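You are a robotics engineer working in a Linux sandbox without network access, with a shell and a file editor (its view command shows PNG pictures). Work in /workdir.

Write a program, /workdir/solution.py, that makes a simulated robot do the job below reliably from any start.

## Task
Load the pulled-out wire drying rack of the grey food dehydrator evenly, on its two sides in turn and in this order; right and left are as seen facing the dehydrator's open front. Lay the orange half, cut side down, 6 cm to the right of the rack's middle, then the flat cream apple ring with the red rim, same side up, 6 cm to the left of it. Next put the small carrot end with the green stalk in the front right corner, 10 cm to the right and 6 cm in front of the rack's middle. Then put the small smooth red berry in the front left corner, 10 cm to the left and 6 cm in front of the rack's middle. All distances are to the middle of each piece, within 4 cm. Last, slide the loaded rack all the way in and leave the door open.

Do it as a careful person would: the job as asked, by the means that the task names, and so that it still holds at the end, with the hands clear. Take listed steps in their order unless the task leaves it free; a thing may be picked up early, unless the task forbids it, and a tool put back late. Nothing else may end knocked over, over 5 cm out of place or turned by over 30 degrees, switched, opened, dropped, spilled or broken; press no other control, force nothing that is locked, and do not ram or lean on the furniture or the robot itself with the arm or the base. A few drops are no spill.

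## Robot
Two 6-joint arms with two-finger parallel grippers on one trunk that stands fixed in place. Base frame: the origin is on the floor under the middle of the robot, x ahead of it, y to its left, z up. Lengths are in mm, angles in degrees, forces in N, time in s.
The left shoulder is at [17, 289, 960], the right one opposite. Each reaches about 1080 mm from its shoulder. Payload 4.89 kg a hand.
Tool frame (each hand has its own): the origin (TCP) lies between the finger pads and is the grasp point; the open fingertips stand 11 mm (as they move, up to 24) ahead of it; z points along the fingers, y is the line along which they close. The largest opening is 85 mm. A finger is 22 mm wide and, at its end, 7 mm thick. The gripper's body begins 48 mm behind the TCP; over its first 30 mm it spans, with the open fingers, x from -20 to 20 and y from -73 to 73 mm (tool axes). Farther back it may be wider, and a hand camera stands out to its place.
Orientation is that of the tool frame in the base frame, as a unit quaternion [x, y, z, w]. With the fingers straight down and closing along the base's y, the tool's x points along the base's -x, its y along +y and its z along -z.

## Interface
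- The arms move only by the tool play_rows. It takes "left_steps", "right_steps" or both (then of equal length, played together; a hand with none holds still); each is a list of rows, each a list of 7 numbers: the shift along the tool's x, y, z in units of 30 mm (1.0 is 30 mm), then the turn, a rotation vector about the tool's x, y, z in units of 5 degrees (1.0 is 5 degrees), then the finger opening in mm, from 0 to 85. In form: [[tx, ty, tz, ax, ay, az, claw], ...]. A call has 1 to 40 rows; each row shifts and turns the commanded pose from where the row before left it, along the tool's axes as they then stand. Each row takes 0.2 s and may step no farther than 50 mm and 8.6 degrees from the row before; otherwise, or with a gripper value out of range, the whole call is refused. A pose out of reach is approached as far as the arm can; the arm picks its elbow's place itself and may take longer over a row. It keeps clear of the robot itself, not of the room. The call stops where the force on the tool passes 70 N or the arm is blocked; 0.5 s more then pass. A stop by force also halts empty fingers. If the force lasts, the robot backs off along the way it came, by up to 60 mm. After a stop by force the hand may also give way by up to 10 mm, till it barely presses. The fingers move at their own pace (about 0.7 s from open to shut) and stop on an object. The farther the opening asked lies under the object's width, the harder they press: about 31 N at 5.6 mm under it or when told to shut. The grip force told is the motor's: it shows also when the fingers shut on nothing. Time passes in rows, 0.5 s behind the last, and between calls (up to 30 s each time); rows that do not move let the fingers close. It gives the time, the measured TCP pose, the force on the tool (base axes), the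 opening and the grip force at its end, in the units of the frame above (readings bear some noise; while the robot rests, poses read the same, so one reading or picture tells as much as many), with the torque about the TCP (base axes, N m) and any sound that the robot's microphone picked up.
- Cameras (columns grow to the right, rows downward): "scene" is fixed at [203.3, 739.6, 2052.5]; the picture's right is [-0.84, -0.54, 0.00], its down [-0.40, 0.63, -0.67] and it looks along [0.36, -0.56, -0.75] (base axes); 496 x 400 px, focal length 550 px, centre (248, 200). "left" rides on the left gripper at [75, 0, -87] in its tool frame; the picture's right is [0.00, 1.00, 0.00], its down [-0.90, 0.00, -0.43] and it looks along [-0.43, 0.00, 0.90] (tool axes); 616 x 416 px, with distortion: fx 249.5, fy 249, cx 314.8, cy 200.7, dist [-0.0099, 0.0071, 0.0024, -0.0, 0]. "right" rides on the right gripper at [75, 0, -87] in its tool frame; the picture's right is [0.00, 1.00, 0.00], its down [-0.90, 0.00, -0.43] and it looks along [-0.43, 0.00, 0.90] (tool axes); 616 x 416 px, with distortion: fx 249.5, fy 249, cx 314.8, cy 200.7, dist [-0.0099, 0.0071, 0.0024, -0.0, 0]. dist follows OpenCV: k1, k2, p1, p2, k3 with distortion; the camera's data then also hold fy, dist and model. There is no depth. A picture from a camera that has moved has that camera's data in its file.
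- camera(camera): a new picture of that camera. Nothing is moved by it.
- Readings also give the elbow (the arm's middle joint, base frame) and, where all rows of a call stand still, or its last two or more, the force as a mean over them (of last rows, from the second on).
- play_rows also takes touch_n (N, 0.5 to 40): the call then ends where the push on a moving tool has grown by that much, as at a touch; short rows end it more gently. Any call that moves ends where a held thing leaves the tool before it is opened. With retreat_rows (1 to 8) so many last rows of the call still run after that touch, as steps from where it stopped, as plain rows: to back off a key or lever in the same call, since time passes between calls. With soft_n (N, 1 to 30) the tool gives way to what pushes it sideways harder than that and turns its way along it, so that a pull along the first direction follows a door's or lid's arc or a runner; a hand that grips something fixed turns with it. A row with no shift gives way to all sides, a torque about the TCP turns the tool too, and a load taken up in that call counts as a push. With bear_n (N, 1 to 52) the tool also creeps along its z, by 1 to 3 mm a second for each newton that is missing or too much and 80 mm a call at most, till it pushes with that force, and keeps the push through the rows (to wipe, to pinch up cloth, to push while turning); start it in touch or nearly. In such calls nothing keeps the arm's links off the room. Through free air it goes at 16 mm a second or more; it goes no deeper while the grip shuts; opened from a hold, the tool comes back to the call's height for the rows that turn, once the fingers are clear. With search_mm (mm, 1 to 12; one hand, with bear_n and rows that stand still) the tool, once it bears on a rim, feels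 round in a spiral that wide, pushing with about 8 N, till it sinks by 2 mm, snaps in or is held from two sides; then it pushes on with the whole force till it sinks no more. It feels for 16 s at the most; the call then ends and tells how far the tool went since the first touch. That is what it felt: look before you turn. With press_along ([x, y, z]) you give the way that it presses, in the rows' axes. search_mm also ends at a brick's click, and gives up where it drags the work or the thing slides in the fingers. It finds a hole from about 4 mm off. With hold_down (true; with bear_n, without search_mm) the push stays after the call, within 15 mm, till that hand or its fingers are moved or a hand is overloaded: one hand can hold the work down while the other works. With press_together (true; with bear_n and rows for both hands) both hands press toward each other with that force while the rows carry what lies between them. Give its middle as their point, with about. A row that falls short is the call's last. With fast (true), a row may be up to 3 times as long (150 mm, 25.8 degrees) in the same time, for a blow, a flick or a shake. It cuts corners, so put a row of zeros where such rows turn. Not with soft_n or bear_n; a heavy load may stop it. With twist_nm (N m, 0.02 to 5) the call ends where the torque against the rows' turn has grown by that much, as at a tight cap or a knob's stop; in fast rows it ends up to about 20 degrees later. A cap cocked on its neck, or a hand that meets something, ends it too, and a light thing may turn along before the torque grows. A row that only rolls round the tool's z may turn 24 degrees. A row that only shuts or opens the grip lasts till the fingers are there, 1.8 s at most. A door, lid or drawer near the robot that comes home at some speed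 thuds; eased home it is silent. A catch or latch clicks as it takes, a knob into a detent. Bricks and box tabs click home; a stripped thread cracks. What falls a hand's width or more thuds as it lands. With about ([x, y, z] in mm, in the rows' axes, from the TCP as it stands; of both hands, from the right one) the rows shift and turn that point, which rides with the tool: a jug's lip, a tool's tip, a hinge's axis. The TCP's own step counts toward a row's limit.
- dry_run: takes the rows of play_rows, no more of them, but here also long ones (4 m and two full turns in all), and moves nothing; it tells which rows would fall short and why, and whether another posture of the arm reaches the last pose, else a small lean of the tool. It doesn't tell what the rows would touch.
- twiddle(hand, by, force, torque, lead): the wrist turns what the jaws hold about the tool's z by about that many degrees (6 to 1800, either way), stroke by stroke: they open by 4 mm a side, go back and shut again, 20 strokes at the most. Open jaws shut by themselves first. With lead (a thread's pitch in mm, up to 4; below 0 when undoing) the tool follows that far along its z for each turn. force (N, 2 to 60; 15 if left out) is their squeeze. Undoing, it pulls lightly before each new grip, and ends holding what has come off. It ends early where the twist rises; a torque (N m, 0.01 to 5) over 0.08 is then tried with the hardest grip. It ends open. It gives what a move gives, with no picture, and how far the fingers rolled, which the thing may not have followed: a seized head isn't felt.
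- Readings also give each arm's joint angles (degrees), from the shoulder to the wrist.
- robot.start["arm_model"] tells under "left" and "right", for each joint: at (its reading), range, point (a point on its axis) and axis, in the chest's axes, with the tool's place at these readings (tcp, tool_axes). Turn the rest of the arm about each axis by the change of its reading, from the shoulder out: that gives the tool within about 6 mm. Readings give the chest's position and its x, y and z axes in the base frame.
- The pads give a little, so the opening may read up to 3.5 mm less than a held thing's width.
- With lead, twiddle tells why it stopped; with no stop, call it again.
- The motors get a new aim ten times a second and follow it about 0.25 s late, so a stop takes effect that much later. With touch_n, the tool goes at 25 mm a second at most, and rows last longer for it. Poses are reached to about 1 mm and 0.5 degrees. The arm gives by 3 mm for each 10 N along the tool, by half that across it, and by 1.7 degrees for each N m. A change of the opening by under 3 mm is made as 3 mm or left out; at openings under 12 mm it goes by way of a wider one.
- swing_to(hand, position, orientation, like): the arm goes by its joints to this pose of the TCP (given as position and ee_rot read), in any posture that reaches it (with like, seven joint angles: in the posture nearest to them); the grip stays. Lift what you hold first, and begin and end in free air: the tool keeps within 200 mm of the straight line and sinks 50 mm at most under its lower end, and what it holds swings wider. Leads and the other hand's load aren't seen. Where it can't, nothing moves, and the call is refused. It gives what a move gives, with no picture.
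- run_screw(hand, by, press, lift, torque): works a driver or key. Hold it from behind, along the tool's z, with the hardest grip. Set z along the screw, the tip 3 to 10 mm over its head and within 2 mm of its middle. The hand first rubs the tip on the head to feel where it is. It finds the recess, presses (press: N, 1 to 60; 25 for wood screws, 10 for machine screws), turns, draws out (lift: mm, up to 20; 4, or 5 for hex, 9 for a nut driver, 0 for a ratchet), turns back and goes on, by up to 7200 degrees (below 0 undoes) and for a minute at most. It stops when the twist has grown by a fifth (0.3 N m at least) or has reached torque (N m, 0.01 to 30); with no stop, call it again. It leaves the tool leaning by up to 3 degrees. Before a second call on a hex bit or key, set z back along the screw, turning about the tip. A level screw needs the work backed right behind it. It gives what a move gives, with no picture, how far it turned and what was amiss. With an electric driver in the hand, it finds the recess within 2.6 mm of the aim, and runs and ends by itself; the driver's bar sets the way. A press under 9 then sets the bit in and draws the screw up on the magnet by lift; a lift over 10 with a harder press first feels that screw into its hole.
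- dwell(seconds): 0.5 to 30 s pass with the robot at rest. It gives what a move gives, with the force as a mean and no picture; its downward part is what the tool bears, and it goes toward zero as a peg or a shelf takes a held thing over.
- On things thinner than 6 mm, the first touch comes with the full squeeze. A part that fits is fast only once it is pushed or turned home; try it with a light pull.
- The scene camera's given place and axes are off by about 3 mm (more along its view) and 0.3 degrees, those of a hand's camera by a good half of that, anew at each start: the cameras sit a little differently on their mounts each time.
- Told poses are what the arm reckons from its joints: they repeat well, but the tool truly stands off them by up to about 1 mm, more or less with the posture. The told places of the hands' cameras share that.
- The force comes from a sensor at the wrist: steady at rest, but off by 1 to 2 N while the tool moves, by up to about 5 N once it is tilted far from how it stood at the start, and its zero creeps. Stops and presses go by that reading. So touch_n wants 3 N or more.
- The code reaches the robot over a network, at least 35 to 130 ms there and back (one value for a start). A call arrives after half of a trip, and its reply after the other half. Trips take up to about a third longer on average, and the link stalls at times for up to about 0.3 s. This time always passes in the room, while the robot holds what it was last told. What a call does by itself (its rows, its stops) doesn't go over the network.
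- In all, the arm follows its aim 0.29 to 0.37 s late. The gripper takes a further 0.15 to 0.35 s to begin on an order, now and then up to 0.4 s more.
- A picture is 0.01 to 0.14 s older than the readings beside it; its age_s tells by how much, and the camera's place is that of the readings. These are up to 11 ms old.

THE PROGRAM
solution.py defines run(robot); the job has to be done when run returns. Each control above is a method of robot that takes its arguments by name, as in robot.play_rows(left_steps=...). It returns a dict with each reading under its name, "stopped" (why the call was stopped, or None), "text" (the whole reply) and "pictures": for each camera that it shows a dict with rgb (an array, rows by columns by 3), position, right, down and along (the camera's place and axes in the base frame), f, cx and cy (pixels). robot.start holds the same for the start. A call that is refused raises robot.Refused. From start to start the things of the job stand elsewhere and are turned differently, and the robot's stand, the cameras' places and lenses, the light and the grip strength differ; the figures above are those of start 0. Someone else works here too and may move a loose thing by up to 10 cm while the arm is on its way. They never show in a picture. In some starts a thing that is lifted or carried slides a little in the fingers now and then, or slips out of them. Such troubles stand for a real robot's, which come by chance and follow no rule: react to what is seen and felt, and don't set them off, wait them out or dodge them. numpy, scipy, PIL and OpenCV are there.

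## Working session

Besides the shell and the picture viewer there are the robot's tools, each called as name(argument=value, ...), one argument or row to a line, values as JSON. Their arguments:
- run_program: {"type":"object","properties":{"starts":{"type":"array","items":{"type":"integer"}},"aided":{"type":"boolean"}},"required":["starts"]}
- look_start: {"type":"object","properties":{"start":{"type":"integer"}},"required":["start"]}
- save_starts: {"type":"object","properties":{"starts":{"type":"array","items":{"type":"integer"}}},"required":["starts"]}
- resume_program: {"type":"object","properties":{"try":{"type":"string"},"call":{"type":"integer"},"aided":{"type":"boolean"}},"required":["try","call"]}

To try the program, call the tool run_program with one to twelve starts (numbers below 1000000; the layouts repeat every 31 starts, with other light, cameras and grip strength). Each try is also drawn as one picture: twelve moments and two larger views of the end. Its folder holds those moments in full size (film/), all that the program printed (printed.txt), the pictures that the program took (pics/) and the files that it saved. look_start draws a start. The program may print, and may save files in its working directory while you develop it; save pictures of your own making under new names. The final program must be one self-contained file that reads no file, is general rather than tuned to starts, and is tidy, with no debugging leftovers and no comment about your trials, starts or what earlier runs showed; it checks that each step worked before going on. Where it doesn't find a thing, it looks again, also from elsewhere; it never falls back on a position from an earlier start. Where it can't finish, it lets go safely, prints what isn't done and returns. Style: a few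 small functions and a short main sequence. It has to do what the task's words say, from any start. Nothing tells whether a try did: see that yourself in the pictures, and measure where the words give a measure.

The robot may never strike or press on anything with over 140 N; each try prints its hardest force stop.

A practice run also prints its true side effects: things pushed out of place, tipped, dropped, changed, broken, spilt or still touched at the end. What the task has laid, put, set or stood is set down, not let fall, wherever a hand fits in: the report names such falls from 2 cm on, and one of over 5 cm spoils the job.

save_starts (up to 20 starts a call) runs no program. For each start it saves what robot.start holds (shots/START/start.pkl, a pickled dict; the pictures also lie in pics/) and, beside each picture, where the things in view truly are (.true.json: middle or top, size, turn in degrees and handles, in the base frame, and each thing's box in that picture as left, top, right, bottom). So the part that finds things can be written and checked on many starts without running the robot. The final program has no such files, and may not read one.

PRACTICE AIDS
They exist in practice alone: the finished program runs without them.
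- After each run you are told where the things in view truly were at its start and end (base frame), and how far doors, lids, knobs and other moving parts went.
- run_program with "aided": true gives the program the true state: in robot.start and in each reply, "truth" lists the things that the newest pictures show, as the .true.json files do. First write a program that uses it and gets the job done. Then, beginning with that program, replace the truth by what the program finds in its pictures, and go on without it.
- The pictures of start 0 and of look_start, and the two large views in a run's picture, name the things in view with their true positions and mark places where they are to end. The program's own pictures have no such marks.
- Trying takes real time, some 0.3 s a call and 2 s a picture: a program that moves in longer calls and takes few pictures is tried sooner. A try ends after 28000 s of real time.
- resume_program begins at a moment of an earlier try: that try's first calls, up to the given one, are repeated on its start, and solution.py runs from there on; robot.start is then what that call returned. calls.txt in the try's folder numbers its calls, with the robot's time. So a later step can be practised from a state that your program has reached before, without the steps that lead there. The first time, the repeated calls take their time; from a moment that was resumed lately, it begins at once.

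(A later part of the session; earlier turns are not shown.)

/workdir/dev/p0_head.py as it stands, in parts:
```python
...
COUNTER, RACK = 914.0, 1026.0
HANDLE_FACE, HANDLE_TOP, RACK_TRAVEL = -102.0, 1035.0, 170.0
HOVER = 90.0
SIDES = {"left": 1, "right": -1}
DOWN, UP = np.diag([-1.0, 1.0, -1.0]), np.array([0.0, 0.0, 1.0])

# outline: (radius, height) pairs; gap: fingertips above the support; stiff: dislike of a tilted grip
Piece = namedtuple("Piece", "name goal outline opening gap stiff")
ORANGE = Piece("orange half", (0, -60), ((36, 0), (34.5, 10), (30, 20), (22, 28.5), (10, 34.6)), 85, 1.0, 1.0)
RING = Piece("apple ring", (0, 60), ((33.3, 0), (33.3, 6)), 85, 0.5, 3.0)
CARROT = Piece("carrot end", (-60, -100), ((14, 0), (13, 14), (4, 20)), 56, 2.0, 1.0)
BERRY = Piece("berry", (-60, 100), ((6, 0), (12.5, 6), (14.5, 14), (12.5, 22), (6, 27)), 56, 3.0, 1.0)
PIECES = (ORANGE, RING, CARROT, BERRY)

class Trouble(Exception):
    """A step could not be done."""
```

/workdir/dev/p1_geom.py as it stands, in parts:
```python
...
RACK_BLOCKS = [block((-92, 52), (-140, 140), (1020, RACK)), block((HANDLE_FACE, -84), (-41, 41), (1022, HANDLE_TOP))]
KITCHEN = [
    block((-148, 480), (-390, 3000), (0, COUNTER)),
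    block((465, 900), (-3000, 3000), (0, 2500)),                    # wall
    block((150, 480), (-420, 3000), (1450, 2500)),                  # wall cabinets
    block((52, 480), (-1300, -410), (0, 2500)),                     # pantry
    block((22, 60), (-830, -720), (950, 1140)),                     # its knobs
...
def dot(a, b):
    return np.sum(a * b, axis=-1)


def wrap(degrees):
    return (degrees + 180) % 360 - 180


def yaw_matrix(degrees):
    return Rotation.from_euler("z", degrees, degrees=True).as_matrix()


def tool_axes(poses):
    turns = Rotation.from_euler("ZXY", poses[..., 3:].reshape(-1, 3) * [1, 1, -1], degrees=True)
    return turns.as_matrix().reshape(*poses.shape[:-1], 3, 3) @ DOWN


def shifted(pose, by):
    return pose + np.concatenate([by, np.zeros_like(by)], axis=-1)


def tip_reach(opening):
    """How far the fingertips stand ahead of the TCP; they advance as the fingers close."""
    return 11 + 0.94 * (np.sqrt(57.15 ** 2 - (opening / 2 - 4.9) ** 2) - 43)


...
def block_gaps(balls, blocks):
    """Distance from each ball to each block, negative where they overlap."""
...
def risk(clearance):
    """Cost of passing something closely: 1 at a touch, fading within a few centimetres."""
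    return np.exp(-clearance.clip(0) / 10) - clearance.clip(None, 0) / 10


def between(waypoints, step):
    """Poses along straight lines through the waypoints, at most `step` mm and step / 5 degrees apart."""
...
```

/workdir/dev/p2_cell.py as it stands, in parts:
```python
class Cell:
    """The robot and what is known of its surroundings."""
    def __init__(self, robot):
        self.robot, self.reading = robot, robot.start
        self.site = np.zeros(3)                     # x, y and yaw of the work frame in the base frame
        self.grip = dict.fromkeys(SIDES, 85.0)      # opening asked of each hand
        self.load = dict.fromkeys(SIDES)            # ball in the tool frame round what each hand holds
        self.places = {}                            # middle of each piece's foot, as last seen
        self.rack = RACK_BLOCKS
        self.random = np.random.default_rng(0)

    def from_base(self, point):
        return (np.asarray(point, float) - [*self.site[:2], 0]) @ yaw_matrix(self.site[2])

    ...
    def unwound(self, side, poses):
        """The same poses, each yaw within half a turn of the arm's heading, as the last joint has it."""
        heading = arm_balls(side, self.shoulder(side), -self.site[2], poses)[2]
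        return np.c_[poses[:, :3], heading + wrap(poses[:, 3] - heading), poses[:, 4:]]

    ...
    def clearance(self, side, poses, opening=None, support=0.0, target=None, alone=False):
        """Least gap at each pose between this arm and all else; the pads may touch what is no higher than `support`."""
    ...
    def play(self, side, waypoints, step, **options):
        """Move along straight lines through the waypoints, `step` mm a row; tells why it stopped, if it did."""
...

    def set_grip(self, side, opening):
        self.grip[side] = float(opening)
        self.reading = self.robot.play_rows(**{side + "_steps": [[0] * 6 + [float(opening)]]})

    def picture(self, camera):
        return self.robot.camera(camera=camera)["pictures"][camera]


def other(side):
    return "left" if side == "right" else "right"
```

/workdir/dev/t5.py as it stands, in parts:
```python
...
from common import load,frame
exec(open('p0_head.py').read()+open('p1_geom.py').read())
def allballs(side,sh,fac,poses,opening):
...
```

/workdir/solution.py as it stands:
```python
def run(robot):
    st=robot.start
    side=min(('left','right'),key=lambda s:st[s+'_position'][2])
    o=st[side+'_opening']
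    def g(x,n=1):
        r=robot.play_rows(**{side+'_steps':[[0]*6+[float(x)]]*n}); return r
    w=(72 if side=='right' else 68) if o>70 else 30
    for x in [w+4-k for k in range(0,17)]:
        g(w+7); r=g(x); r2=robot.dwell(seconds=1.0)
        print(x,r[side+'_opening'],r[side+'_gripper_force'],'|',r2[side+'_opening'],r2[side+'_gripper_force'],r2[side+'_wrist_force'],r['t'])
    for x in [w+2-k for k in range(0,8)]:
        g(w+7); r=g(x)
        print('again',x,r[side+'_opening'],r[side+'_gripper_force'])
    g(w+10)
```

```bash
cd /workdir/dev
python3 - <<'E'
s=open('p0_head.py').read()
s=s.replace('''# outline: (radius, height) pairs; gap: fingertips above the support; stiff: dislike of a tilted grip
Piece = namedtuple("Piece", "name goal outline opening gap stiff")
ORANGE = Piece("orange half", (0, -60), ((36, 0), (34.5, 10), (30, 20), (22, 28.5), (10, 34.6)), 85, 1.0, 1.0)
RING = Piece("apple ring", (0, 60), ((33.3, 0), (33.3, 6)), 85, 0.5, 3.0)
CARROT = Piece("carrot end", (-60, -100), ((14, 0), (13, 14), (4, 20)), 56, 2.0, 1.0)
BERRY = Piece("berry", (-60, 100), ((6, 0), (12.5, 6), (14.5, 14), (12.5, 22), (6, 27)), 56, 3.0, 1.0)
''','''CAMERA, SIGHT = np.array([75.0, 0.0, -87.0]), np.array([-0.34, 0.0, 0.94])   # in the tool frame

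# outline: (radius, height) pairs; gap: fingertips above the support; stiff: dislike of a tilted grip; squeeze in N
Piece = namedtuple("Piece", "name goal outline opening gap stiff squeeze")
ORANGE = Piece("orange half", (0, -60), ((36, 0), (34.5, 10), (30, 20), (22, 28.5), (10, 34.6)), 85, 1.0, 1.0, 5.0)
RING = Piece("apple ring", (0, 60), ((33.3, 0), (33.3, 6)), 85, 0.5, 3.0, 3.5)
CARROT = Piece("carrot end", (-60, -100), ((14, 0), (13, 14), (4, 20)), 56, 2.0, 1.0, 5.0)
BERRY = Piece("berry", (-60, 100), ((6, 0), (12.5, 6), (14.5, 14), (12.5, 22), (6, 27)), 56, 3.0, 1.0, 3.5)
''')
s+='''def width(piece):
    return 2 * max(piece.outline)[0]


''' if False else ''
open('p0_head.py','w').write(s)
s=open('p2_cell.py').read()
s=s.replace('''        self.rack = RACK_BLOCKS
''','''        self.rack = RACK_BLOCKS
        self.busy = None                            # the arm that is at work; the other one is parked
''')
s=s.replace('''    def set_grip(self, side, opening):
        self.grip[side] = float(opening)
        self.reading = self.robot.play_rows(**{side + "_steps": [[0] * 6 + [float(opening)]]})
''','''    def set_grip(self, side, *openings):
        """Drive the fingers to each opening in turn and let them settle; gives the grip force."""
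        self.grip[side] = float(openings[-1])
        rows = [[0] * 6 + [float(opening)] for opening in openings for _ in range(4)]
        self.reading = self.robot.play_rows(**{side + "_steps": rows})
        return self.reading[side + "_gripper_force"]

    def holds(self, side):
        return self.load[side] is not None and self.reading[side + "_gripper_force"] > 0.8
''')
s=s.replace('''    def picture(self, camera):
        return self.robot.camera(camera=camera)["pictures"][camera]
''','''    def picture(self, camera):
        return self.robot.camera(camera=camera)["pictures"][camera]
''')
open('p2_cell.py','w').write(s)
E
cat > p3_plan.py <<'E'
# ---------------------------------------------------------------- planning

def plan_route(cell, side, goal):
    """Waypoints to the goal: a straight line if that is clear, else three bends refined by sampling."""
    start = cell.pose(side)
    straight = cell.clearance(side, between([start, goal], 8))
    ends = min(straight[0], straight[-1])
    if straight.min() > max(min(25, ends - 2), 0):
        return [goal]
    along = np.linspace(0, 1, 7, endpoint=False)[:, None]
    for lift in (120, 250, 0, 200):
        mean = shifted(np.linspace(start, goal, 5)[1:4], np.tile(lift * UP, (3, 1)))
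        spread = np.tile([70.0, 70.0, 90.0, 25.0, 0.0, 12.0], (3, 1))
        best = mean[None]
        for _ in range(8):
            bends = np.concatenate([best, mean + spread * cell.random.normal(size=(70, 3, 6))])
            corners = np.concatenate([np.tile(start, (len(bends), 1, 1)), bends, np.tile(goal, (len(bends), 1, 1))], axis=1)
            legs = np.diff(corners, axis=1)
            poses = corners[:, :-1, None] + legs[:, :, None] * along
            toll = 1 + 40 * risk(cell.clearance(side, poses) / 1.5)
            if cell.load[side] is not None:         # carry food low and over the counter
                toll += (poses[..., 2] - COUNTER) / 300 + ((-90 - poses[..., 0]) / 40).clip(0, 3)
            costs = dot(np.linalg.norm(legs * [1, 1, 1, 2, 2, 2], axis=-1), toll.mean(axis=-1))
            best = bends[np.argsort(costs)[:8]]
            mean, spread = best.mean(axis=0), 0.4 * spread + 0.6 * best.std(axis=0)
        if cell.clearance(side, between([start, *best[0], goal], 8)).min() > min(12, ends - 4):
            return [*best[0], goal]
    raise Trouble(f"no clear way for the {side} arm")


def travel(cell, side, goal):
    """Go to a pose round whatever is in the way."""
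    goal = cell.unwound(side, goal[None])[0]
    stopped = cell.play(side, plan_route(cell, side, goal), 35 if cell.load[side] is None else 25)
    if stopped or np.linalg.norm((cell.pose(side) - goal)[:3]) > 10:
        raise Trouble(f"the {side} arm did not get there: {stopped}")


def cheapest(options):
    """From (costs, values, label) triples, the least cost with its value and label."""
    costs, values, label = min(options, key=lambda option: option[0].min())
    return costs.min(), values.reshape(-1, values.shape[-1])[costs.argmin()], label


def use_arm(cell, side):
    """Swing the other arm out of this one's way, unless it already is."""
    if cell.busy == side:
        return
    idle = other(side)
    shoulder = cell.shoulder(idle)
    swing, reach, height = np.array(list(product(range(40, 91, 10), (330, 400), (1280, 1360)))).T
    heading = np.degrees(np.arctan2(-shoulder[1], -shoulder[0])) + SIDES[idle] * swing
    places = shoulder[:2] + reach[:, None] * yaw_matrix(heading)[:, :2, 0]
    poses = np.c_[places, height, heading, np.zeros((len(swing), 2))]
    travel(cell, idle, poses[np.argmin(10 * risk(cell.clearance(idle, poses) / 2) + abs(swing - 65) / 100)])
    cell.busy = side


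def angle_grid(tilts, yaws):
    """Poses at the origin, one row for each tilt and one column for each yaw."""
    return np.array([[(0.0, 0.0, 0.0, yaw, 0.0, tilt) for yaw in yaws] for tilt in tilts])


def aim_camera(cell, spot, distance, yaw):
    """Bring a hand's camera to look at a spot from about this distance and direction; gives that hand."""
    poses = angle_grid(range(-10, 41, 10), range(yaw - 60, yaw + 61, 15))
    axes = tool_axes(poses)
    poses = shifted(poses, spot - axes @ (CAMERA + distance * SIGHT))
    sight = spot - (axes @ SIGHT)[..., None, :] * np.linspace(40, distance, 30)[:, None]
    hidden = block_gaps(np.concatenate([sight, np.full_like(sight[..., :1], 15)], axis=-1), KITCHEN).min(axis=(-1, -2)) < 0
    dislike = 3 * hidden + abs(poses[..., 3] - yaw) / 60 + abs(poses[..., 5] - 10) / 30
    _, pose, side = cheapest(
        (10 * risk(cell.clearance(side, poses, alone=True) / 2) + dislike + abs(cell.shoulder(side)[1] - spot[1]) / 1000, poses, side)
        for side in SIDES)
    use_arm(cell, side)
    travel(cell, side, pose)
    return side


def grip_pose(piece, place, like):
    """The tool's pose, turned like the given one, when it holds a piece that stands at `place`."""
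    axes = tool_axes(like)
    tips = place + UP * (piece.gap + 11 * abs(axes[..., 2:, 0]))
    return shifted(like, tips - axes[..., 2] * tip_reach(2 * max(piece.outline)[0]) - like[..., :3])


def backed_off(pose, distance):
    """A grip pose raised a little and drawn back along the fingers."""
    return shifted(pose, 14 * UP - distance * tool_axes(pose)[..., 2])


def grip_costs(cell, side, piece, poses, support):
    """How bad it is to come in along the fingers to each of these grip poses."""
    way_in = np.stack([poses] + [backed_off(poses, distance) for distance in (0, 30, 60, HOVER)])
    gaps = cell.clearance(side, way_in, piece.opening, support, piece, alone=True).min(axis=0)
    return 10 * risk(gaps) + 100 * (gaps < 2) + abs(wrap(poses[..., 3] - cell.pose(side)[3])) / 400


def put_options(cell, side, piece, like, spot):
    """Poses for setting a piece down at a spot, or a little farther from the dehydrator, with their costs."""
    for shift, toll in ((0, 0.0), (np.clip(spot[0] + 60, 0, 12), 0.6)):
        poses = grip_pose(piece, spot - [shift, 0, 0], like)
        yield grip_costs(cell, side, piece, poses, spot[2]) + toll, poses, side


def plan_grip(cell, piece):
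    """The hand and its pose for taking a piece, at a tilt that also serves for setting it down on the rack."""
    place, options = cell.places[piece], []
    poses = grip_pose(piece, place, angle_grid(range(-50, 51, 5), range(-180, 180, 10)))
    for side in SIDES:
        put = np.min([costs for costs, _, _ in put_options(cell, side, piece, poses, np.r_[piece.goal, RACK])], axis=(0, 2))
        costs = grip_costs(cell, side, piece, poses, place[2]) + put[:, None] + piece.stiff * (poses[..., 5] / 30) ** 2
        options.append((costs + 0.3 * (side != cell.busy), poses, side))
    cost, pose, side = cheapest(options)
    if cost > 100:
        raise Trouble(f"no hand can get at the {piece.name}")
    return side, pose


E
cat > p5_steps.py <<'E'
# ---------------------------------------------------------------- the steps

def look(cell, side):
    """Take a picture with a hand's camera and note where the pieces in it lie; gives those pieces."""
    seen = find_pieces(cell, side, cell.picture(side))
    cell.places.update(seen)
    return seen


def search(cell, piece):
    """Look for a piece where it was last seen, then all along the counter, then from other directions."""
    spots = sorted(SPOTS, key=lambda spot: np.linalg.norm(spot[:2] - cell.places.get(piece, 4 * np.r_[piece.goal, 0])[:2]))
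    cell.places.pop(piece, None)
    for yaw, spot in product((0, 40, -40), spots):
        try:
            if piece in look(cell, aim_camera(cell, spot, 500, yaw)):
                return
        except Trouble:
            continue
    raise Trouble(f"the {piece.name} was not found")


def move(cell, side, waypoints, step, **options):
    """A short straight move that must not be stopped."""
    stopped = cell.play(side, waypoints, step, **options)
    if stopped:
        raise Trouble(f"the {side} hand was stopped: {stopped}")


def squeeze(cell, side, piece):
    """Close the fingers bit by bit until they hold with the gentle force that the piece stands."""
    width = 2 * max(piece.outline)[0]
    opening = width + 1
    force = cell.set_grip(side, opening)
    while force < piece.squeeze and opening > width - 14:
        if force < 1.0:
            opening -= 3
            force = cell.set_grip(side, opening)
        else:                                       # the fingers make small steps only by way of a wider opening
            opening -= 1
            force = cell.set_grip(side, opening + 4.5, opening)
    if force < 2.0:
        raise Trouble(f"the fingers missed the {piece.name}")


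def take(cell, piece):
    """Pick a piece up, looking at it again on each stage of the way in."""
    side, pose = plan_grip(cell, piece)
    use_arm(cell, side)
    cell.set_grip(side, piece.opening)
    pose, planned = cell.unwound(side, pose[None])[0], cell.places[piece]
    travel(cell, side, backed_off(pose, HOVER))
    for distance in (35, 0):
        if piece not in look(cell, side):
            cell.lost = True
            raise Trouble(f"the {piece.name} is no longer there")
        place = cell.places[piece]
        pose = grip_pose(piece, place, pose)
        if np.linalg.norm(place - planned) > 15 or grip_costs(cell, side, piece, pose[None], place[2]) > 100:
            raise Trouble(f"the {piece.name} lies differently than planned")
        move(cell, side, [backed_off(pose, 35), backed_off(pose, distance)], 10, touch_n=5)
    rise = piece.gap + (tip_reach(2 * max(piece.outline)[0]) - tip_reach(piece.opening)) * np.cos(np.radians(pose[5]))
    move(cell, side, [pose], 3, touch_n=4)
    if cell.play(side, [shifted(pose, -(rise + 4) * UP)], 1, touch_n=4):
        pose[2] = cell.pose(side)[2] + rise
    move(cell, side, [pose], 5)
    squeeze(cell, side, piece)
    middle = cell.places.pop(piece) + UP * piece.outline[-1][1] / 2
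    cell.load[side] = np.r_[(middle - pose[:3]) @ tool_axes(pose), max(piece.outline)[0]]
    cell.origin = place
    move(cell, side, [backed_off(pose, 0), backed_off(pose, HOVER)], 10)
    look(cell, side)
    if not cell.holds(side):
        raise Trouble(f"the {piece.name} did not come along")


def put(cell, piece, spot):
    """Carry the held piece to a spot, lower it till it rests there, and let go."""
    side = cell.busy
    _, pose, _ = cheapest(put_options(cell, side, piece, angle_grid([cell.pose(side)[5]], range(-180, 180, 10)), spot))
    pose = cell.unwound(side, pose[None])[0]
    travel(cell, side, backed_off(pose, HOVER))
    look(cell, side)
    if not cell.holds(side):
        raise Trouble(f"the {piece.name} slipped out")
    stopped = cell.play(side, [backed_off(pose, 0)], 10, touch_n=5) or cell.play(side, [shifted(pose, -10 * UP)], 1.5, touch_n=3)
    if not stopped or cell.pose(side)[2] > pose[2] + 20:
        raise Trouble(f"the {piece.name} did not come to rest")
    cell.set_grip(side, piece.opening)
    cell.load[side], cell.places[piece] = None, spot
    move(cell, side, [backed_off(pose, 0), backed_off(pose, HOVER)], 12)
    cell.lost = piece not in look(cell, side)


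def withdraw(cell):
    """After a mishap, open an empty hand and draw it back from anything near."""
    side = cell.busy
    if not cell.holds(side):
        if cell.load[side] is not None:
            cell.lost = True
        cell.load[side] = None
        cell.set_grip(side, min(85, cell.opening(side) + 20))
    poses = np.array([backed_off(cell.pose(side), distance) for distance in range(0, 91, 15)])
    cell.play(side, poses[:np.argmax(cell.clearance(side, poses).clip(None, 30)) + 1], 12, touch_n=10)


def in_place(cell, piece):
    return piece in cell.places and np.linalg.norm(cell.places[piece] - [*piece.goal, RACK]) < 25


def load(cell, piece):
    """Bring a piece to its place on the rack, starting over whenever a step goes wrong."""
    cell.lost = piece not in cell.places
    for _ in range(8):
        if cell.lost:
            search(cell, piece)
            cell.lost = False
        if in_place(cell, piece):
            return
        try:
            if not cell.holds(cell.busy):
                take(cell, piece)
            put(cell, piece, np.r_[piece.goal, RACK])
        except Trouble as trouble:
            print(f"Trying again: {trouble}")
            withdraw(cell)
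    raise Trouble(f"the {piece.name} is not in its place")


def slide_in(cell):
    """Push the rack home by its handle with shut fingers, and draw the hand back."""
    poses = angle_grid((55, 60, 65), (-10, 0, 10))
    poses = shifted(poses, [HANDLE_FACE, 0, HANDLE_TOP - 6] - tool_axes(poses) @ [-6, 0, tip_reach(0)])
    ahead, cell.rack, places, cell.places = np.array([1.0, 0.0, 0.0]), [], cell.places, {}
    stroke = np.stack([shifted(poses, distance * ahead) for distance in np.linspace(-50, RACK_TRAVEL, 6)])
    dislike = abs(poses[..., 3]) / 20 + abs(poses[..., 5] - 60) / 10
    _, pose, side = cheapest((10 * risk(cell.clearance(side, stroke, 1, alone=True).min(axis=0)) + dislike + 0.5 * (side != cell.busy), poses, side)
                             for side in SIDES)
    cell.rack, cell.places = RACK_BLOCKS, places
    use_arm(cell, side)
    cell.set_grip(side, 0)
    travel(cell, side, shifted(pose, -50 * ahead))
    look(cell, side)
    move(cell, side, [shifted(pose, -12 * ahead)], 10, touch_n=5)
    cell.play(side, [shifted(pose, (RACK_TRAVEL - 12) * ahead)], 3, touch_n=40)
    stopped = cell.play(side, [shifted(pose, (RACK_TRAVEL + 25) * ahead)], 1, touch_n=10)
    travelled = cell.pose(side)[0] - pose[0]
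    move(cell, side, [shifted(pose, 40 * ahead)], 15)
    look(cell, side)
    move(cell, side, [shifted(pose, -50 * ahead + 50 * UP)], 20)
    look(cell, side)
    print('travelled', travelled)
    if not stopped or travelled < RACK_TRAVEL - 10:
        raise Trouble("the rack is not all the way in")


def run(robot):
    cell = Cell(robot)
    try:
        find_dehydrator(cell)
        for piece in PIECES:
            load(cell, piece)
        slide_in(cell)
    except (Trouble, robot.Refused) as trouble:
        print(f"Not done: {trouble}")
E
cat > x_log.py <<'E'


# ================= development only
import pickle,time
np.set_printoptions(suppress=True,precision=1,linewidth=200)
NAMES=dict(zip(PIECES,['orange half','apple ring','carrot end','frozen strawberry']))
_n=[0]; _true={}
def _picture(self,camera):
    r=self.robot.camera(camera=camera); _n[0]+=1; p=r['pictures'][camera]
    import inspect; tag='/'.join(f.function for f in inspect.stack()[1:5])
    pickle.dump(dict(pic=p,truth=r.get('truth'),site=self.site.copy(),true_site=_true.get('site'),reading={k:v for k,v in self.reading.items() if k not in('pictures','truth')},cam=camera,tag=tag,load=self.load.get(camera),places={k.name:v for k,v in self.places.items()}),open(f'p{_n[0]:03d}.pkl','wb'))
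    p['truth']=r.get('truth'); print(f'       picture {_n[0]} {camera} {tag}')
    return p
Cell.picture=_picture
def _logged(f):
    def g(self,side,*a,**k):
        out=f(self,side,*a,**k); r=self.reading
        import inspect; who=[x.function for x in inspect.stack()[1:3]]
        print(f"{r['t']:6.1f} cpu{time.process_time():4.0f} {f.__name__[:4]} {who[1][:8]}/{who[0][:6]}",side[0],self.pose(side),'F',r[side+'_wrist_force'],'grip',self.grip[side],r[side+'_opening'],r[side+'_gripper_force'],(r['stopped'] or '').replace('the force on the tool changed by as much as was asked; the commanded pose now lies on the row\'s line, as far along as the tool got','TOUCH'),*[l for l in r['text'].split('\n') if 'sound' in l or 'heard' in l])
        return out
    return g
Cell.play=_logged(Cell.play); Cell.set_grip=_logged(Cell.set_grip)
E
cat > x_aided.py <<'E'
SPOTS=np.array([(50,-270,COUNTER),(-30,0,RACK),(30,430,COUNTER),(-40,190,COUNTER),(250,-270,COUNTER),(0,800,COUNTER)])
def find_pieces(cell,side,pic):
    out={}
    for t in pic['truth']:
        for p,n in NAMES.items():
            if t['name']==n:
                c=cell.from_base(t['centre']); f=t['foot_top_z'][0]
                print('          true',p.name,c,'tilt',t['tilt'],'foot',f)
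                if cell.load[side] is not None and np.linalg.norm(c-cell.pose(side)[:3])<40: continue
                if abs(f-COUNTER)<8: out[p]=np.r_[c[:2],COUNTER]
                elif abs(f-RACK)<8: out[p]=np.r_[c[:2],RACK]
    return out
def find_dehydrator(cell):
    r=[t for t in cell.robot.start['truth'] if t['name']=='dehydrator middle rack'][0]
    cell.site=np.array([*r['top'][:2],r['yaw']+90]); _true['site']=cell.site.copy()
    cell.picture(aim_camera(cell,np.array([20,0,RACK+20]),520,0)); cell.picture('scene')
E
cat p0_head.py p1_geom.py p2_cell.py p3_plan.py p5_steps.py x_log.py x_aided.py > ../solution.py; python3 -c "import ast;ast.parse(open('../solution.py').read())"; tail -12 p2_cell.py
```

```text
    def holds(self, side):
        return self.load[side] is not None and self.reading[side + "_gripper_force"] > 0.8

    def picture(self, camera):
        return self.robot.camera(camera=camera)["pictures"][camera]


def other(side):
    return "left" if side == "right" else "right"
```

run_program(
  starts=[1,5,9,21],
  aided=true,
)

```text
start 1: the program ran to its end; ended at 295 s after 147 calls; force stops 0; side effects: none; picture: runs/009_start1/film.png
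truly, at the start (base frame, mm): orange half middle [893.0, -300.0, 932.0], turned -90.0 degrees; dehydrator middle rack top [750.0, -40.0, 1026.0], turned -90.0 degrees; apple ring middle [656.0, 321.0, 917.0], turned 93.0 degrees; carrot end middle [734.0, -397.0, 924.0], turned 119.0 degrees; frozen strawberry middle [797.0, 542.0, 927.0], turned 86.0 degrees; dehydrator middle tray middle [768.0, -40.0, 1024.0], slid to 170.0 (shut 0.0, open 170.0); dehydrator dial middle [792.0, -150.0, 1196.0], turned to 0.0 degrees (shut 0.0, open 180.0); dehydrator door middle [652.0, 183.0, 1041.0], turned to 115.0 degrees (shut 0.0, open 115.0)
truly, at the end (base frame, mm): orange half middle [908.0, -100.0, 1044.0], turned -89.0 degrees; apple ring middle [908.0, 21.0, 1029.0], turned 123.0 degrees; carrot end middle [860.0, -140.0, 1036.0], turned 170.0 degrees; frozen strawberry middle [859.0, 61.0, 1039.0], turned 76.0 degrees; dehydrator middle tray middle [938.0, -40.0, 1024.0], slid to 0.0 (shut 0.0, open 170.0); dehydrator door middle [652.0, 183.0, 1041.0], turned to 115.0 degrees (shut 0.0, open 115.0); dehydrator dial middle [792.0, -150.0, 1196.0], turned to 0.0 degrees (shut 0.0, open 180.0); dehydrator top tray middle [938.0, -40.0, 1094.0], slid to 0.0 (shut 0.0, open 170.0); dehydrator bottom tray middle [938.0, -40.0, 954.0], slid to 0.0 (shut 0.0, open 170.0); pot cabinet drawer middle [814.0, -120.0, 785.0], slid to 0.0 (shut 0.0, open 384.0); food dehydrator middle [956.0, -40.0, 1071.0], turned -90.0 degrees
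truly, parts that move: dehydrator middle tray slides from 0 (shut) to 170 (open) mm: 170 at the start, -0 to 170 on the way, 0 at the end; dehydrator dial turns from 0 (shut) to 180 (open) degrees: 0 at the start, 0 to 0 on the way, 0 at the end; dehydrator door turns from 0 (shut) to 115 (open) degrees: 115 at the start, 115 to 115 on the way, 115 at the end; dehydrator top tray slides from 0 (shut) to 170 (open) mm: 0 at the start, 0 to 0 on the way, 0 at the end; dehydrator bottom tray slides from 0 (shut) to 170 (open) mm: 0 at the start, 0 to 0 on the way, 0 at the end; pot cabinet drawer slides from 0 (shut) to 384 (open) mm: 0 at the start, 0 to 0 on the way, 0 at the end; dehydrator fan turns from 0 (shut) to 360 (open) degrees: -0 at the start, -0 to -0 on the way, 0 at the end; gadget cabinet top drawer slides from 0 (shut) to 400 (open) mm: 0 at the start, 0 to 0 on the way, 0 at the end
 1.3] grip 24.0 26.5 6.4 
 264.0 cpu   9 play load/put l [ -70.1  101.7 1055.9   -9.7    0.    25. ] F [-0.1, 0.8, 2.6] grip 24.0 26.5 6.2 stopped in row 11 (left hand): TOUCH
 266.1 cpu   9 set_ load/put l [ -70.1  101.7 1055.9   -9.7    0.    25. ] F [0.0, 0.8, 1.5] grip 56.0 56.5 0.1 
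 268.7 cpu   9 play put/move l [-107.   108.  1150.8  -10.3   -0.2   24.6] F [-0.1, 0.5, 1.0] grip 56.0 56.5 0.1 
       picture 30 left look/put/load/run
          true orange half [ -12.  -60. 1044.] tilt 0 foot 1026.0
          true apple ring [ -12.   61. 1029.] tilt 0 foot 1026.0
          true carrot end [ -60.  -99. 1036.] tilt 0 foot 1026.0
          true berry [ -61.  101. 1039.] tilt 8 foot 1023.0
 271.1 cpu   9 set_ run/slide_ l [-106.8  108.4 1150.5  -10.3   -0.2   24.6] F [-0.1, 0.9, 1.3] grip 0.0 0.0 25.7 
 273.1 cpu   9 play slide_in/travel l [-175.5   -0.2 1036.6    0.4    0.    60.3] F [-0.7, 1.8, 2.6] grip 0.0 0.0 25.5 
       picture 31 left look/slide_in/run/<module>
          true orange half [ -12.  -60. 1044.] tilt 0 foot 1026.0
          true apple ring [ -12.   61. 1029.] tilt 0 foot 1026.0
          true carrot end [ -60.  -99. 1036.] tilt 0 foot 1026.0
          true berry [ -61.  101. 1039.] tilt 8 foot 1023.0
 275.4 cpu   9 play slide_in/move l [-138.     0.3 1034.2   -0.2    0.1   60.1] F [-0.6, 1.7, 2.2] grip 0.0 0.0 25.4 
 288.1 cpu   9 play run/slide_ l [  31.4   -1.8 1034.9   -0.3    0.2   60.1] F [-5.0, 1.5, 3.0] grip 0.0 0.0 23.9 
 291.0 cpu   9 play run/slide_ l [  38.    -1.  1035.3   -0.2    0.3   59.7] F [-1.6, 1.6, 2.3] grip 0.0 0.0 23.4 stopped in row 12 (left hand): TOUCH
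 293.4 cpu   9 play slide_in/move l [ -85.4    0.9 1034.5    0.1   -0.3   60.1] F [-0.2, 2.0, 2.2] grip 0.0 0.0 25.9 
       picture 32 left look/slide_in/run/<module>
          true orange half [ 158.  -60. 1044.] tilt 0 foot 1026.0
          true apple ring [ 158.   61. 1029.] tilt 0 foot 1026.0
          true carrot end [ 110. -100. 1036.] tilt 0 foot 1026.0
          true berry [ 109.  101. 1039.] tilt 8 foot 1023.0
 295.4 cpu   9 play slide_in/move l [-175.8   -0.7 1085.7    0.1    0.1   60.1] F [0.0, 1.6, 2.3] grip 0.0 0.0 26.3 
       picture 33 left look/slide_in/run/<module>
          true orange half [ 158.  -60. 1044.] tilt 0 foot 1026.0
          true apple ring [ 158.   61. 1029.] tilt 0 foot 1026.0
          true carrot end [ 110. -100. 1036.] tilt 0 foot 1026.0
          true berry [ 109.  101. 1039.] tilt 8 foot 1023.0
travelled 163.8739646361451

start 5: the program ran to its end; ended at 249 s after 110 calls; force stops 0; side effects: berry broken; picture: runs/009_start5/film.png
truly, at the start (base frame, mm): orange half middle [1021.0, -200.0, 932.0], turned -90.0 degrees; dehydrator middle rack top [800.0, 60.0, 1026.0], turned -90.0 degrees; apple ring middle [971.0, 440.0, 917.0], turned -90.0 degrees; carrot end middle [760.0, -286.0, 924.0], turned -127.0 degrees; frozen strawberry middle [676.0, 560.0, 927.0], turned -110.0 degrees; dehydrator middle tray middle [818.0, 60.0, 1024.0], slid to 170.0 (shut 0.0, open 170.0); dehydrator door middle [702.0, 283.0, 1041.0], turned to 115.0 degrees (shut 0.0, open 115.0)
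truly, at the end (base frame, mm): orange half middle [961.0, 0.0, 1044.0], turned -90.0 degrees; apple ring middle [958.0, 120.0, 1029.0], turned -100.0 degrees; carrot end middle [911.0, -40.0, 1036.0], turned -77.0 degrees; frozen strawberry middle [910.0, 158.0, 1039.0], turned -158.0 degrees; dehydrator middle tray middle [988.0, 60.0, 1024.0], slid to 0.0 (shut 0.0, open 170.0); dehydrator door middle [702.0, 283.0, 1041.0], turned to 115.0 degrees (shut 0.0, open 115.0); dehydrator dial middle [842.0, -50.0, 1196.0], turned to 0.0 degrees (shut 0.0, open 180.0); dehydrator top tray middle [988.0, 60.0, 1094.0], slid to 0.0 (shut 0.0, open 170.0); dehydrator bottom tray middle [988.0, 60.0, 954.0], slid to 0.0 (shut 0.0, open 170.0); pot cabinet drawer middle [864.0, -20.0, 785.0], slid to 0.0 (shut 0.0, open 384.0); food dehydrator middle [1006.0, 60.0, 1071.0], turned -90.0 degrees
truly, parts that move: dehydrator middle tray slides from 0 (shut) to 170 (open) mm: 170 at the start, -0 to 170 on the way, 0 at the end; dehydrator door turns from 0 (shut) to 115 (open) degrees: 115 at the start, 115 to 115 on the way, 115 at the end; dehydrator dial turns from 0 (shut) to 180 (open) degrees: 0 at the start, 0 to 0 on the way, 0 at the end; dehydrator top tray slides from 0 (shut) to 170 (open) mm: 0 at the start, 0 to 0 on the way, 0 at the end; dehydrator bottom tray slides from 0 (shut) to 170 (open) mm: 0 at the start, 0 to 0 on the way, 0 at the end; pot cabinet drawer slides from 0 (shut) to 384 (open) mm: 0 at the start, 0 to 0 on the way, 0 at the end; dehydrator fan turns from 0 (shut) to 360 (open) degrees: 0 at the start, 0 to 0 on the way, -0 at the end; egg cooker lid turns from 0 (shut) to 100 (open) degrees: -0 at the start, -0 to -0 on the way, -0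 at the end
 0.4] grip 23.0 24.8 5.7 
 215.9 cpu   7 play load/put l [ -59.5   99.8 1052.1  -20.    -0.    -0.1] F [0.3, -0.5, 0.3] grip 23.0 24.8 5.5 stopped in row 13 (left hand): TOUCH
 217.8 cpu   7 set_ load/put l [ -59.5   99.8 1052.1  -20.    -0.    -0.1] F [0.3, -0.6, 0.5] grip 56.0 56.4 0.2 
 220.6 cpu   7 play put/move l [ -60.6  100.4 1155.8  -20.    -0.    -0.1] F [0.9, -0.2, -0.3] grip 56.0 56.4 0.2 
       picture 23 left look/put/load/run
          true orange half [  -9.  -60. 1044.] tilt 0 foot 1026.0
          true apple ring [ -12.   60. 1029.] tilt 0 foot 1026.0
          true carrot end [ -59. -100. 1036.] tilt 0 foot 1026.0
          true berry [ -60.   98. 1039.] tilt 8 foot 1023.0
 223.1 cpu   7 set_ run/slide_ l [ -60.6  100.4 1155.8  -20.    -0.    -0.1] F [0.8, -0.2, -0.2] grip 0.0 0.0 25.7 
 226.2 cpu   7 play slide_in/travel l [-175.2   -0.1 1036.1    0.     0.    60. ] F [1.6, 0.2, 1.7] grip 0.0 0.0 26.0 
       picture 24 left look/slide_in/run/<module>
          true orange half [  -9.  -60. 1044.] tilt 0 foot 1026.0
          true apple ring [ -12.   60. 1029.] tilt 0 foot 1026.0
          true carrot end [ -59. -100. 1036.] tilt 0 foot 1026.0
          true berry [ -60.   98. 1039.] tilt 8 foot 1023.0
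 228.6 cpu   7 play slide_in/move l [-138.1   -0.2 1035.9   -0.     0.    59.9] F [1.2, 0.6, 1.9] grip 0.0 0.0 25.8 
 241.5 cpu   7 play run/slide_ l [  31.4   -0.5 1035.9   -0.     0.    59.9] F [-2.6, 0.4, 1.4] grip 0.0 0.0 26.3 
 244.4 cpu   7 play run/slide_ l [  37.8   -0.5 1036.2   -0.     0.    59.7] F [0.6, 0.6, 1.4] grip 0.0 0.0 25.6 stopped in row 11 (left hand): TOUCH
 246.9 cpu   7 play slide_in/move l [ -85.4    1.  1035.    -0.     0.    60. ] F [2.6, 0.2, 1.2] grip 0.0 0.0 25.7 
       picture 25 left look/slide_in/run/<module>
          true orange half [ 161.  -60. 1044.] tilt 0 foot 1026.0
          true apple ring [ 158.   60. 1029.] tilt 0 foot 1026.0
          true carrot end [ 111. -100. 1036.] tilt 0 foot 1026.0
          true berry [ 110.   98. 1039.] tilt 8 foot 1023.0
 249.0 cpu   7 play slide_in/move l [-176.4   -0.4 1085.5   -0.     0.    59.9] F [2.7, 0.7, 0.5] grip 0.0 0.0 26.0 
       picture 26 left look/slide_in/run/<module>
          true orange half [ 161.  -60. 1044.] tilt 0 foot 1026.0
          true apple ring [ 158.   60. 1029.] tilt 0 foot 1026.0
          true carrot end [ 111. -100. 1036.] tilt 0 foot 1026.0
          true berry [ 110.   98. 1039.] tilt 8 foot 1023.0
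travelled 163.67396463614506

start 9: the program ran to its end; ended at 241 s after 106 calls; force stops 0; side effects: berry broken; picture: runs/009_start9/film.png
truly, at the start (base frame, mm): orange half middle [815.0, -152.0, 932.0], turned -172.0 degrees; dehydrator middle rack top [850.0, 10.0, 1026.0], turned -90.0 degrees; apple ring middle [828.0, 381.0, 917.0], turned -176.0 degrees; carrot end middle [856.0, -294.0, 924.0], turned 63.0 degrees; frozen strawberry middle [745.0, 333.0, 927.0], turned 24.0 degrees; dehydrator middle tray middle [868.0, 10.0, 1024.0], slid to 170.0 (shut 0.0, open 170.0); dehydrator dial middle [892.0, -100.0, 1196.0], turned to 0.0 degrees (shut 0.0, open 180.0)
truly, at the end (base frame, mm): orange half middle [1008.0, -50.0, 1044.0], turned 148.0 degrees; apple ring middle [1009.0, 70.0, 1029.0], turned 164.0 degrees; carrot end middle [960.0, -89.0, 1036.0], turned 114.0 degrees; frozen strawberry middle [960.0, 110.0, 1039.0], turned 104.0 degrees; dehydrator middle tray middle [1038.0, 10.0, 1024.0], slid to 0.0 (shut 0.0, open 170.0); dehydrator door middle [752.0, 233.0, 1041.0], turned to 115.0 degrees (shut 0.0, open 115.0); dehydrator dial middle [892.0, -100.0, 1196.0], turned to 0.0 degrees (shut 0.0, open 180.0); dehydrator top tray middle [1038.0, 10.0, 1094.0], slid to 0.0 (shut 0.0, open 170.0); dehydrator bottom tray middle [1038.0, 10.0, 954.0], slid to 0.0 (shut 0.0, open 170.0); pot cabinet drawer middle [914.0, -70.0, 785.0], slid to 0.0 (shut 0.0, open 384.0); food dehydrator middle [1056.0, 10.0, 1071.0], turned -90.0 degrees
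truly, parts that move: dehydrator middle tray slides from 0 (shut) to 170 (open) mm: 170 at the start, -0 to 170 on the way, 0 at the end; dehydrator dial turns from 0 (shut) to 180 (open) degrees: 0 at the start, 0 to 0 on the way, 0 at the end; dehydrator door turns from 0 (shut) to 115 (open) degrees: 115 at the start, 115 to 115 on the way, 115 at the end; dehydrator top tray slides from 0 (shut) to 170 (open) mm: 0 at the start, 0 to 0 on the way, 0 at the end; pot cabinet drawer slides from 0 (shut) to 384 (open) mm: 0 at the start, 0 to 0 on the way, 0 at the end; dehydrator bottom tray slides from 0 (shut) to 170 (open) mm: 0 at the start, 0 to 0 on the way, 0 at the end; dehydrator fan turns from 0 (shut) to 360 (open) degrees: -0 at the start, -0 to -0 on the way, 0 at the end; egg cooker button slides from 0 (shut) to 3 (open) mm: -0 at the start, -0 to -0 on the way, -0 at the end
rip 21.0 23.0 4.3 
 208.3 cpu   7 play load/put l [ -66.2  102.6 1054.4  -20.    -0.1   14.8] F [0.3, 0.0, 1.2] grip 21.0 23.0 4.5 stopped in row 12 (left hand): TOUCH
 210.7 cpu   7 set_ load/put l [ -66.2  102.5 1054.4  -20.    -0.1   14.8] F [0.4, 0.1, 0.5] grip 56.0 56.6 0.2 
 213.4 cpu   7 play put/move l [ -86.8  109.7 1155.8  -20.    -0.1   14.8] F [1.1, 0.7, -0.1] grip 56.0 56.6 0.0 
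       picture 23 left look/put/load/run
          true orange half [ -12.  -60. 1044.] tilt 0 foot 1026.0
          true apple ring [ -11.   60. 1029.] tilt 0 foot 1026.0
          true carrot end [ -60.  -99. 1036.] tilt 0 foot 1026.0
          true berry [ -60.  101. 1039.] tilt 8 foot 1023.0
 215.9 cpu   7 set_ run/slide_ l [ -86.8  109.6 1155.7  -20.    -0.1   14.8] F [0.7, 0.8, -0.1] grip 0.0 0.0 30.1 
 218.6 cpu   7 play slide_in/travel l [-175.9    0.3 1036.6    0.4    0.    59.7] F [2.1, -0.6, -1.9] grip 0.0 0.0 30.0 
       picture 24 left look/slide_in/run/<module>
          true orange half [ -12.  -60. 1044.] tilt 0 foot 1026.0
          true apple ring [ -11.   60. 1029.] tilt 0 foot 1026.0
          true carrot end [ -60.  -99. 1036.] tilt 0 foot 1026.0
          true berry [ -60.  101. 1039.] tilt 8 foot 1023.0
 221.0 cpu   7 play slide_in/move l [-138.1   -0.3 1035.5   -0.     0.    60.1] F [1.9, -0.6, -1.9] grip 0.0 0.0 29.8 
 234.0 cpu   7 play run/slide_ l [  31.7   -1.6 1036.1    0.     0.    60.1] F [-1.5, 0.9, -2.3] grip 0.0 0.0 30.7 
 236.7 cpu   7 play run/slide_ l [  37.7   -1.5 1036.3    0.     0.    60.1] F [1.6, -0.2, -2.3] grip 0.0 0.0 32.0 stopped in row 11 (left hand): TOUCH
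 239.3 cpu   7 play slide_in/move l [ -86.1    1.5 1035.3   -0.1    0.1   60.3] F [2.2, -0.9, -2.4] grip 0.0 0.0 30.3 
       picture 25 left look/slide_in/run/<module>
          true orange half [ 158.  -60. 1044.] tilt 0 foot 1026.0
          true apple ring [ 159.   60. 1029.] tilt 0 foot 1026.0
          true carrot end [ 110.  -99. 1036.] tilt 0 foot 1026.0
          true berry [ 110.  100. 1039.] tilt 8 foot 1023.0
 241.3 cpu   7 play slide_in/move l [-175.4    0.3 1085.9   -0.     0.    60.1] F [2.6, -1.1, -2.1] grip 0.0 0.0 29.7 
       picture 26 left look/slide_in/run/<module>
          true orange half [ 158.  -60. 1044.] tilt 0 foot 1026.0
          true apple ring [ 159.   60. 1029.] tilt 0 foot 1026.0
          true carrot end [ 110.  -99. 1036.] tilt 0 foot 1026.0
          true berry [ 110.  100. 1039.] tilt 8 foot 1023.0
travelled 163.57396463614515

start 21: the program ran to its end; ended at 352 s after 163 calls; force stops 0; side effects: berry broken; dehydrator door was changed; picture: runs/009_start21/film.png
truly, at the start (base frame, mm): orange half middle [200.0, -722.0, 932.0], turned 138.0 degrees; dehydrator middle rack top [502.0, -559.0, 1026.0], turned -135.0 degrees; apple ring middle [715.0, -234.0, 917.0], turned 36.0 degrees; carrot end middle [282.0, -757.0, 924.0], turned -154.0 degrees; frozen strawberry middle [827.0, -225.0, 927.0], turned 105.0 degrees; dehydrator middle tray middle [515.0, -571.0, 1024.0], slid to 170.0 (shut 0.0, open 170.0); dehydrator dial middle [454.0, -666.0, 1196.0], turned to 0.0 degrees (shut 0.0, open 180.0); upper pantry left door middle [115.0, -1043.0, 1597.0], turned to 0.0 degrees (shut 0.0, open 92.0); dehydrator door middle [591.0, -332.0, 1041.0], turned to 115.0 degrees (shut 0.0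, open 115.0)
truly, at the end (base frame, mm): orange half middle [450.0, -593.0, 1044.0], turned 136.0 degrees; dehydrator middle rack top [502.0, -559.0, 1026.0], turned -135.0 degrees; apple ring middle [536.0, -507.0, 1029.0], turned 167.0 degrees; carrot end middle [389.0, -586.0, 1036.0], turned -114.0 degrees; frozen strawberry middle [534.0, -437.0, 1037.0], turned 106.0 degrees; dehydrator middle tray middle [515.0, -571.0, 1024.0], slid to 170.0 (shut 0.0, open 170.0); upper pantry left door middle [115.0, -1043.0, 1597.0], turned to 0.0 degrees (shut 0.0, open 92.0); dehydrator dial middle [454.0, -666.0, 1196.0], turned to 0.0 degrees (shut 0.0, open 180.0)
truly, parts that move: dehydrator middle tray slides from 0 (shut) to 170 (open) mm: 170 at the start, 170 to 170 on the way, 170 at the end; dehydrator dial turns from 0 (shut) to 180 (open) degrees: 0 at the start, 0 to 0 on the way, 0 at the end; upper pantry left door turns from 0 (shut) to 92 (open) degrees: 0 at the start, 0 to 0 on the way, 0 at the end; dehydrator door turns from 0 (shut) to 115 (open) degrees: 115 at the start, 85.5 to 115 on the way, 97.1 at the end; dehydrator top tray slides from 0 (shut) to 170 (open) mm: 0 at the start, 0 to 0 on the way, 0 at the end; pot cabinet drawer slides from 0 (shut) to 384 (open) mm: 0 at the start, 0 to 0 on the way, 0 at the end; dehydrator bottom tray slides from 0 (shut) to 170 (open) mm: 0 at the start, 0 to 0 on the way, 0 at the end; dehydrator fan turns from 0 (shut) to 360 (open) degrees: -0 at the start, -0 to -0 on the way, -0 at the end
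  0.3    9.8] F [1.3, -0.3, -0.1] grip 56.0 56.0 0.1 
       picture 40 right look/search/load/run
          true orange half [ -12.7  -60.8 1044. ] tilt 0 foot 1026.0
          true apple ring [ -12.7   60.8 1029. ] tilt 0 foot 1026.0
          true carrot end [ -60.8  -99.  1036. ] tilt 0 foot 1026.0
          true berry [ -63.6  108.9 1037. ] tilt 64 foot 1014.0
 330.3 cpu   8 play use_arm/travel r [-116.  -484.9 1282.6  -42.4    0.2    0. ] F [1.9, -0.1, 0.4] grip 56.0 56.0 0.1 
 335.2 cpu   8 play aim_came/travel l [-219.   546.7 1198.1  -24.9   -0.1   29.9] F [0.0, 0.0, 0.3] grip 56.0 56.9 0.0 
       picture 41 left look/search/load/run
          true orange half [ -12.7  -60.8 1044. ] tilt 0 foot 1026.0
          true apple ring [ -12.7   60.8 1029. ] tilt 0 foot 1026.0
          true carrot end [ -60.8  -99.  1036. ] tilt 0 foot 1026.0
          true berry [ -63.6  108.9 1037. ] tilt 64 foot 1014.0
 339.3 cpu   9 play use_arm/travel l [-744.2  684.1 1279.1   49.1   -0.2    0.3] F [-1.0, -0.9, -0.3] grip 56.0 56.9 0.1 
 342.2 cpu   9 play aim_came/travel r [ -71.5 -167.2 1273.5  -40.3   -0.3   10. ] F [1.7, -0.3, 0.6] grip 56.0 56.0 0.0 
       picture 42 right look/search/load/run
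          true orange half [ -12.7  -60.8 1044. ] tilt 0 foot 1026.0
          true apple ring [ -12.7   60.8 1029. ] tilt 0 foot 1026.0
          true carrot end [ -60.8  -99.  1036. ] tilt 0 foot 1026.0
          true berry [ -63.6  108.9 1037. ] tilt 64 foot 1014.0
 345.0 cpu   9 play aim_came/travel r [ -22.5 -293.9 1198.3    5.    -0.1   30.2] F [1.2, 0.8, 1.8] grip 56.0 56.0 0.1 
       picture 43 right look/search/load/run
          true orange half [ -12.7  -60.8 1044. ] tilt 0 foot 1026.0
          true apple ring [ -12.7   60.8 1029. ] tilt 0 foot 1026.0
          true carrot end [ -60.8  -99.  1036. ] tilt 0 foot 1026.0
          true berry [ -63.6  108.9 1037. ] tilt 64 foot 1014.0
 348.2 cpu   9 play use_arm/travel r [-115.4 -484.8 1279.5  -42.2    0.2   -0.3] F [1.4, 0.1, -0.2] grip 56.0 56.0 0.0 
 351.8 cpu   9 play aim_came/travel l [-272.7  776.8 1198.7    5.1   -0.    29.8] F [-0.7, 1.0, 0.2] grip 56.0 56.9 0.1 
       picture 44 left look/search/load/run
          true orange half [ -12.7  -60.8 1044. ] tilt 0 foot 1026.0
          true apple ring [ -12.7   60.8 1029. ] tilt 0 foot 1026.0
          true carrot end [ -60.8  -99.  1036. ] tilt 0 foot 1026.0
          true berry [ -63.6  108.9 1037. ] tilt 64 foot 1014.0
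Not done: the berry was not found
```

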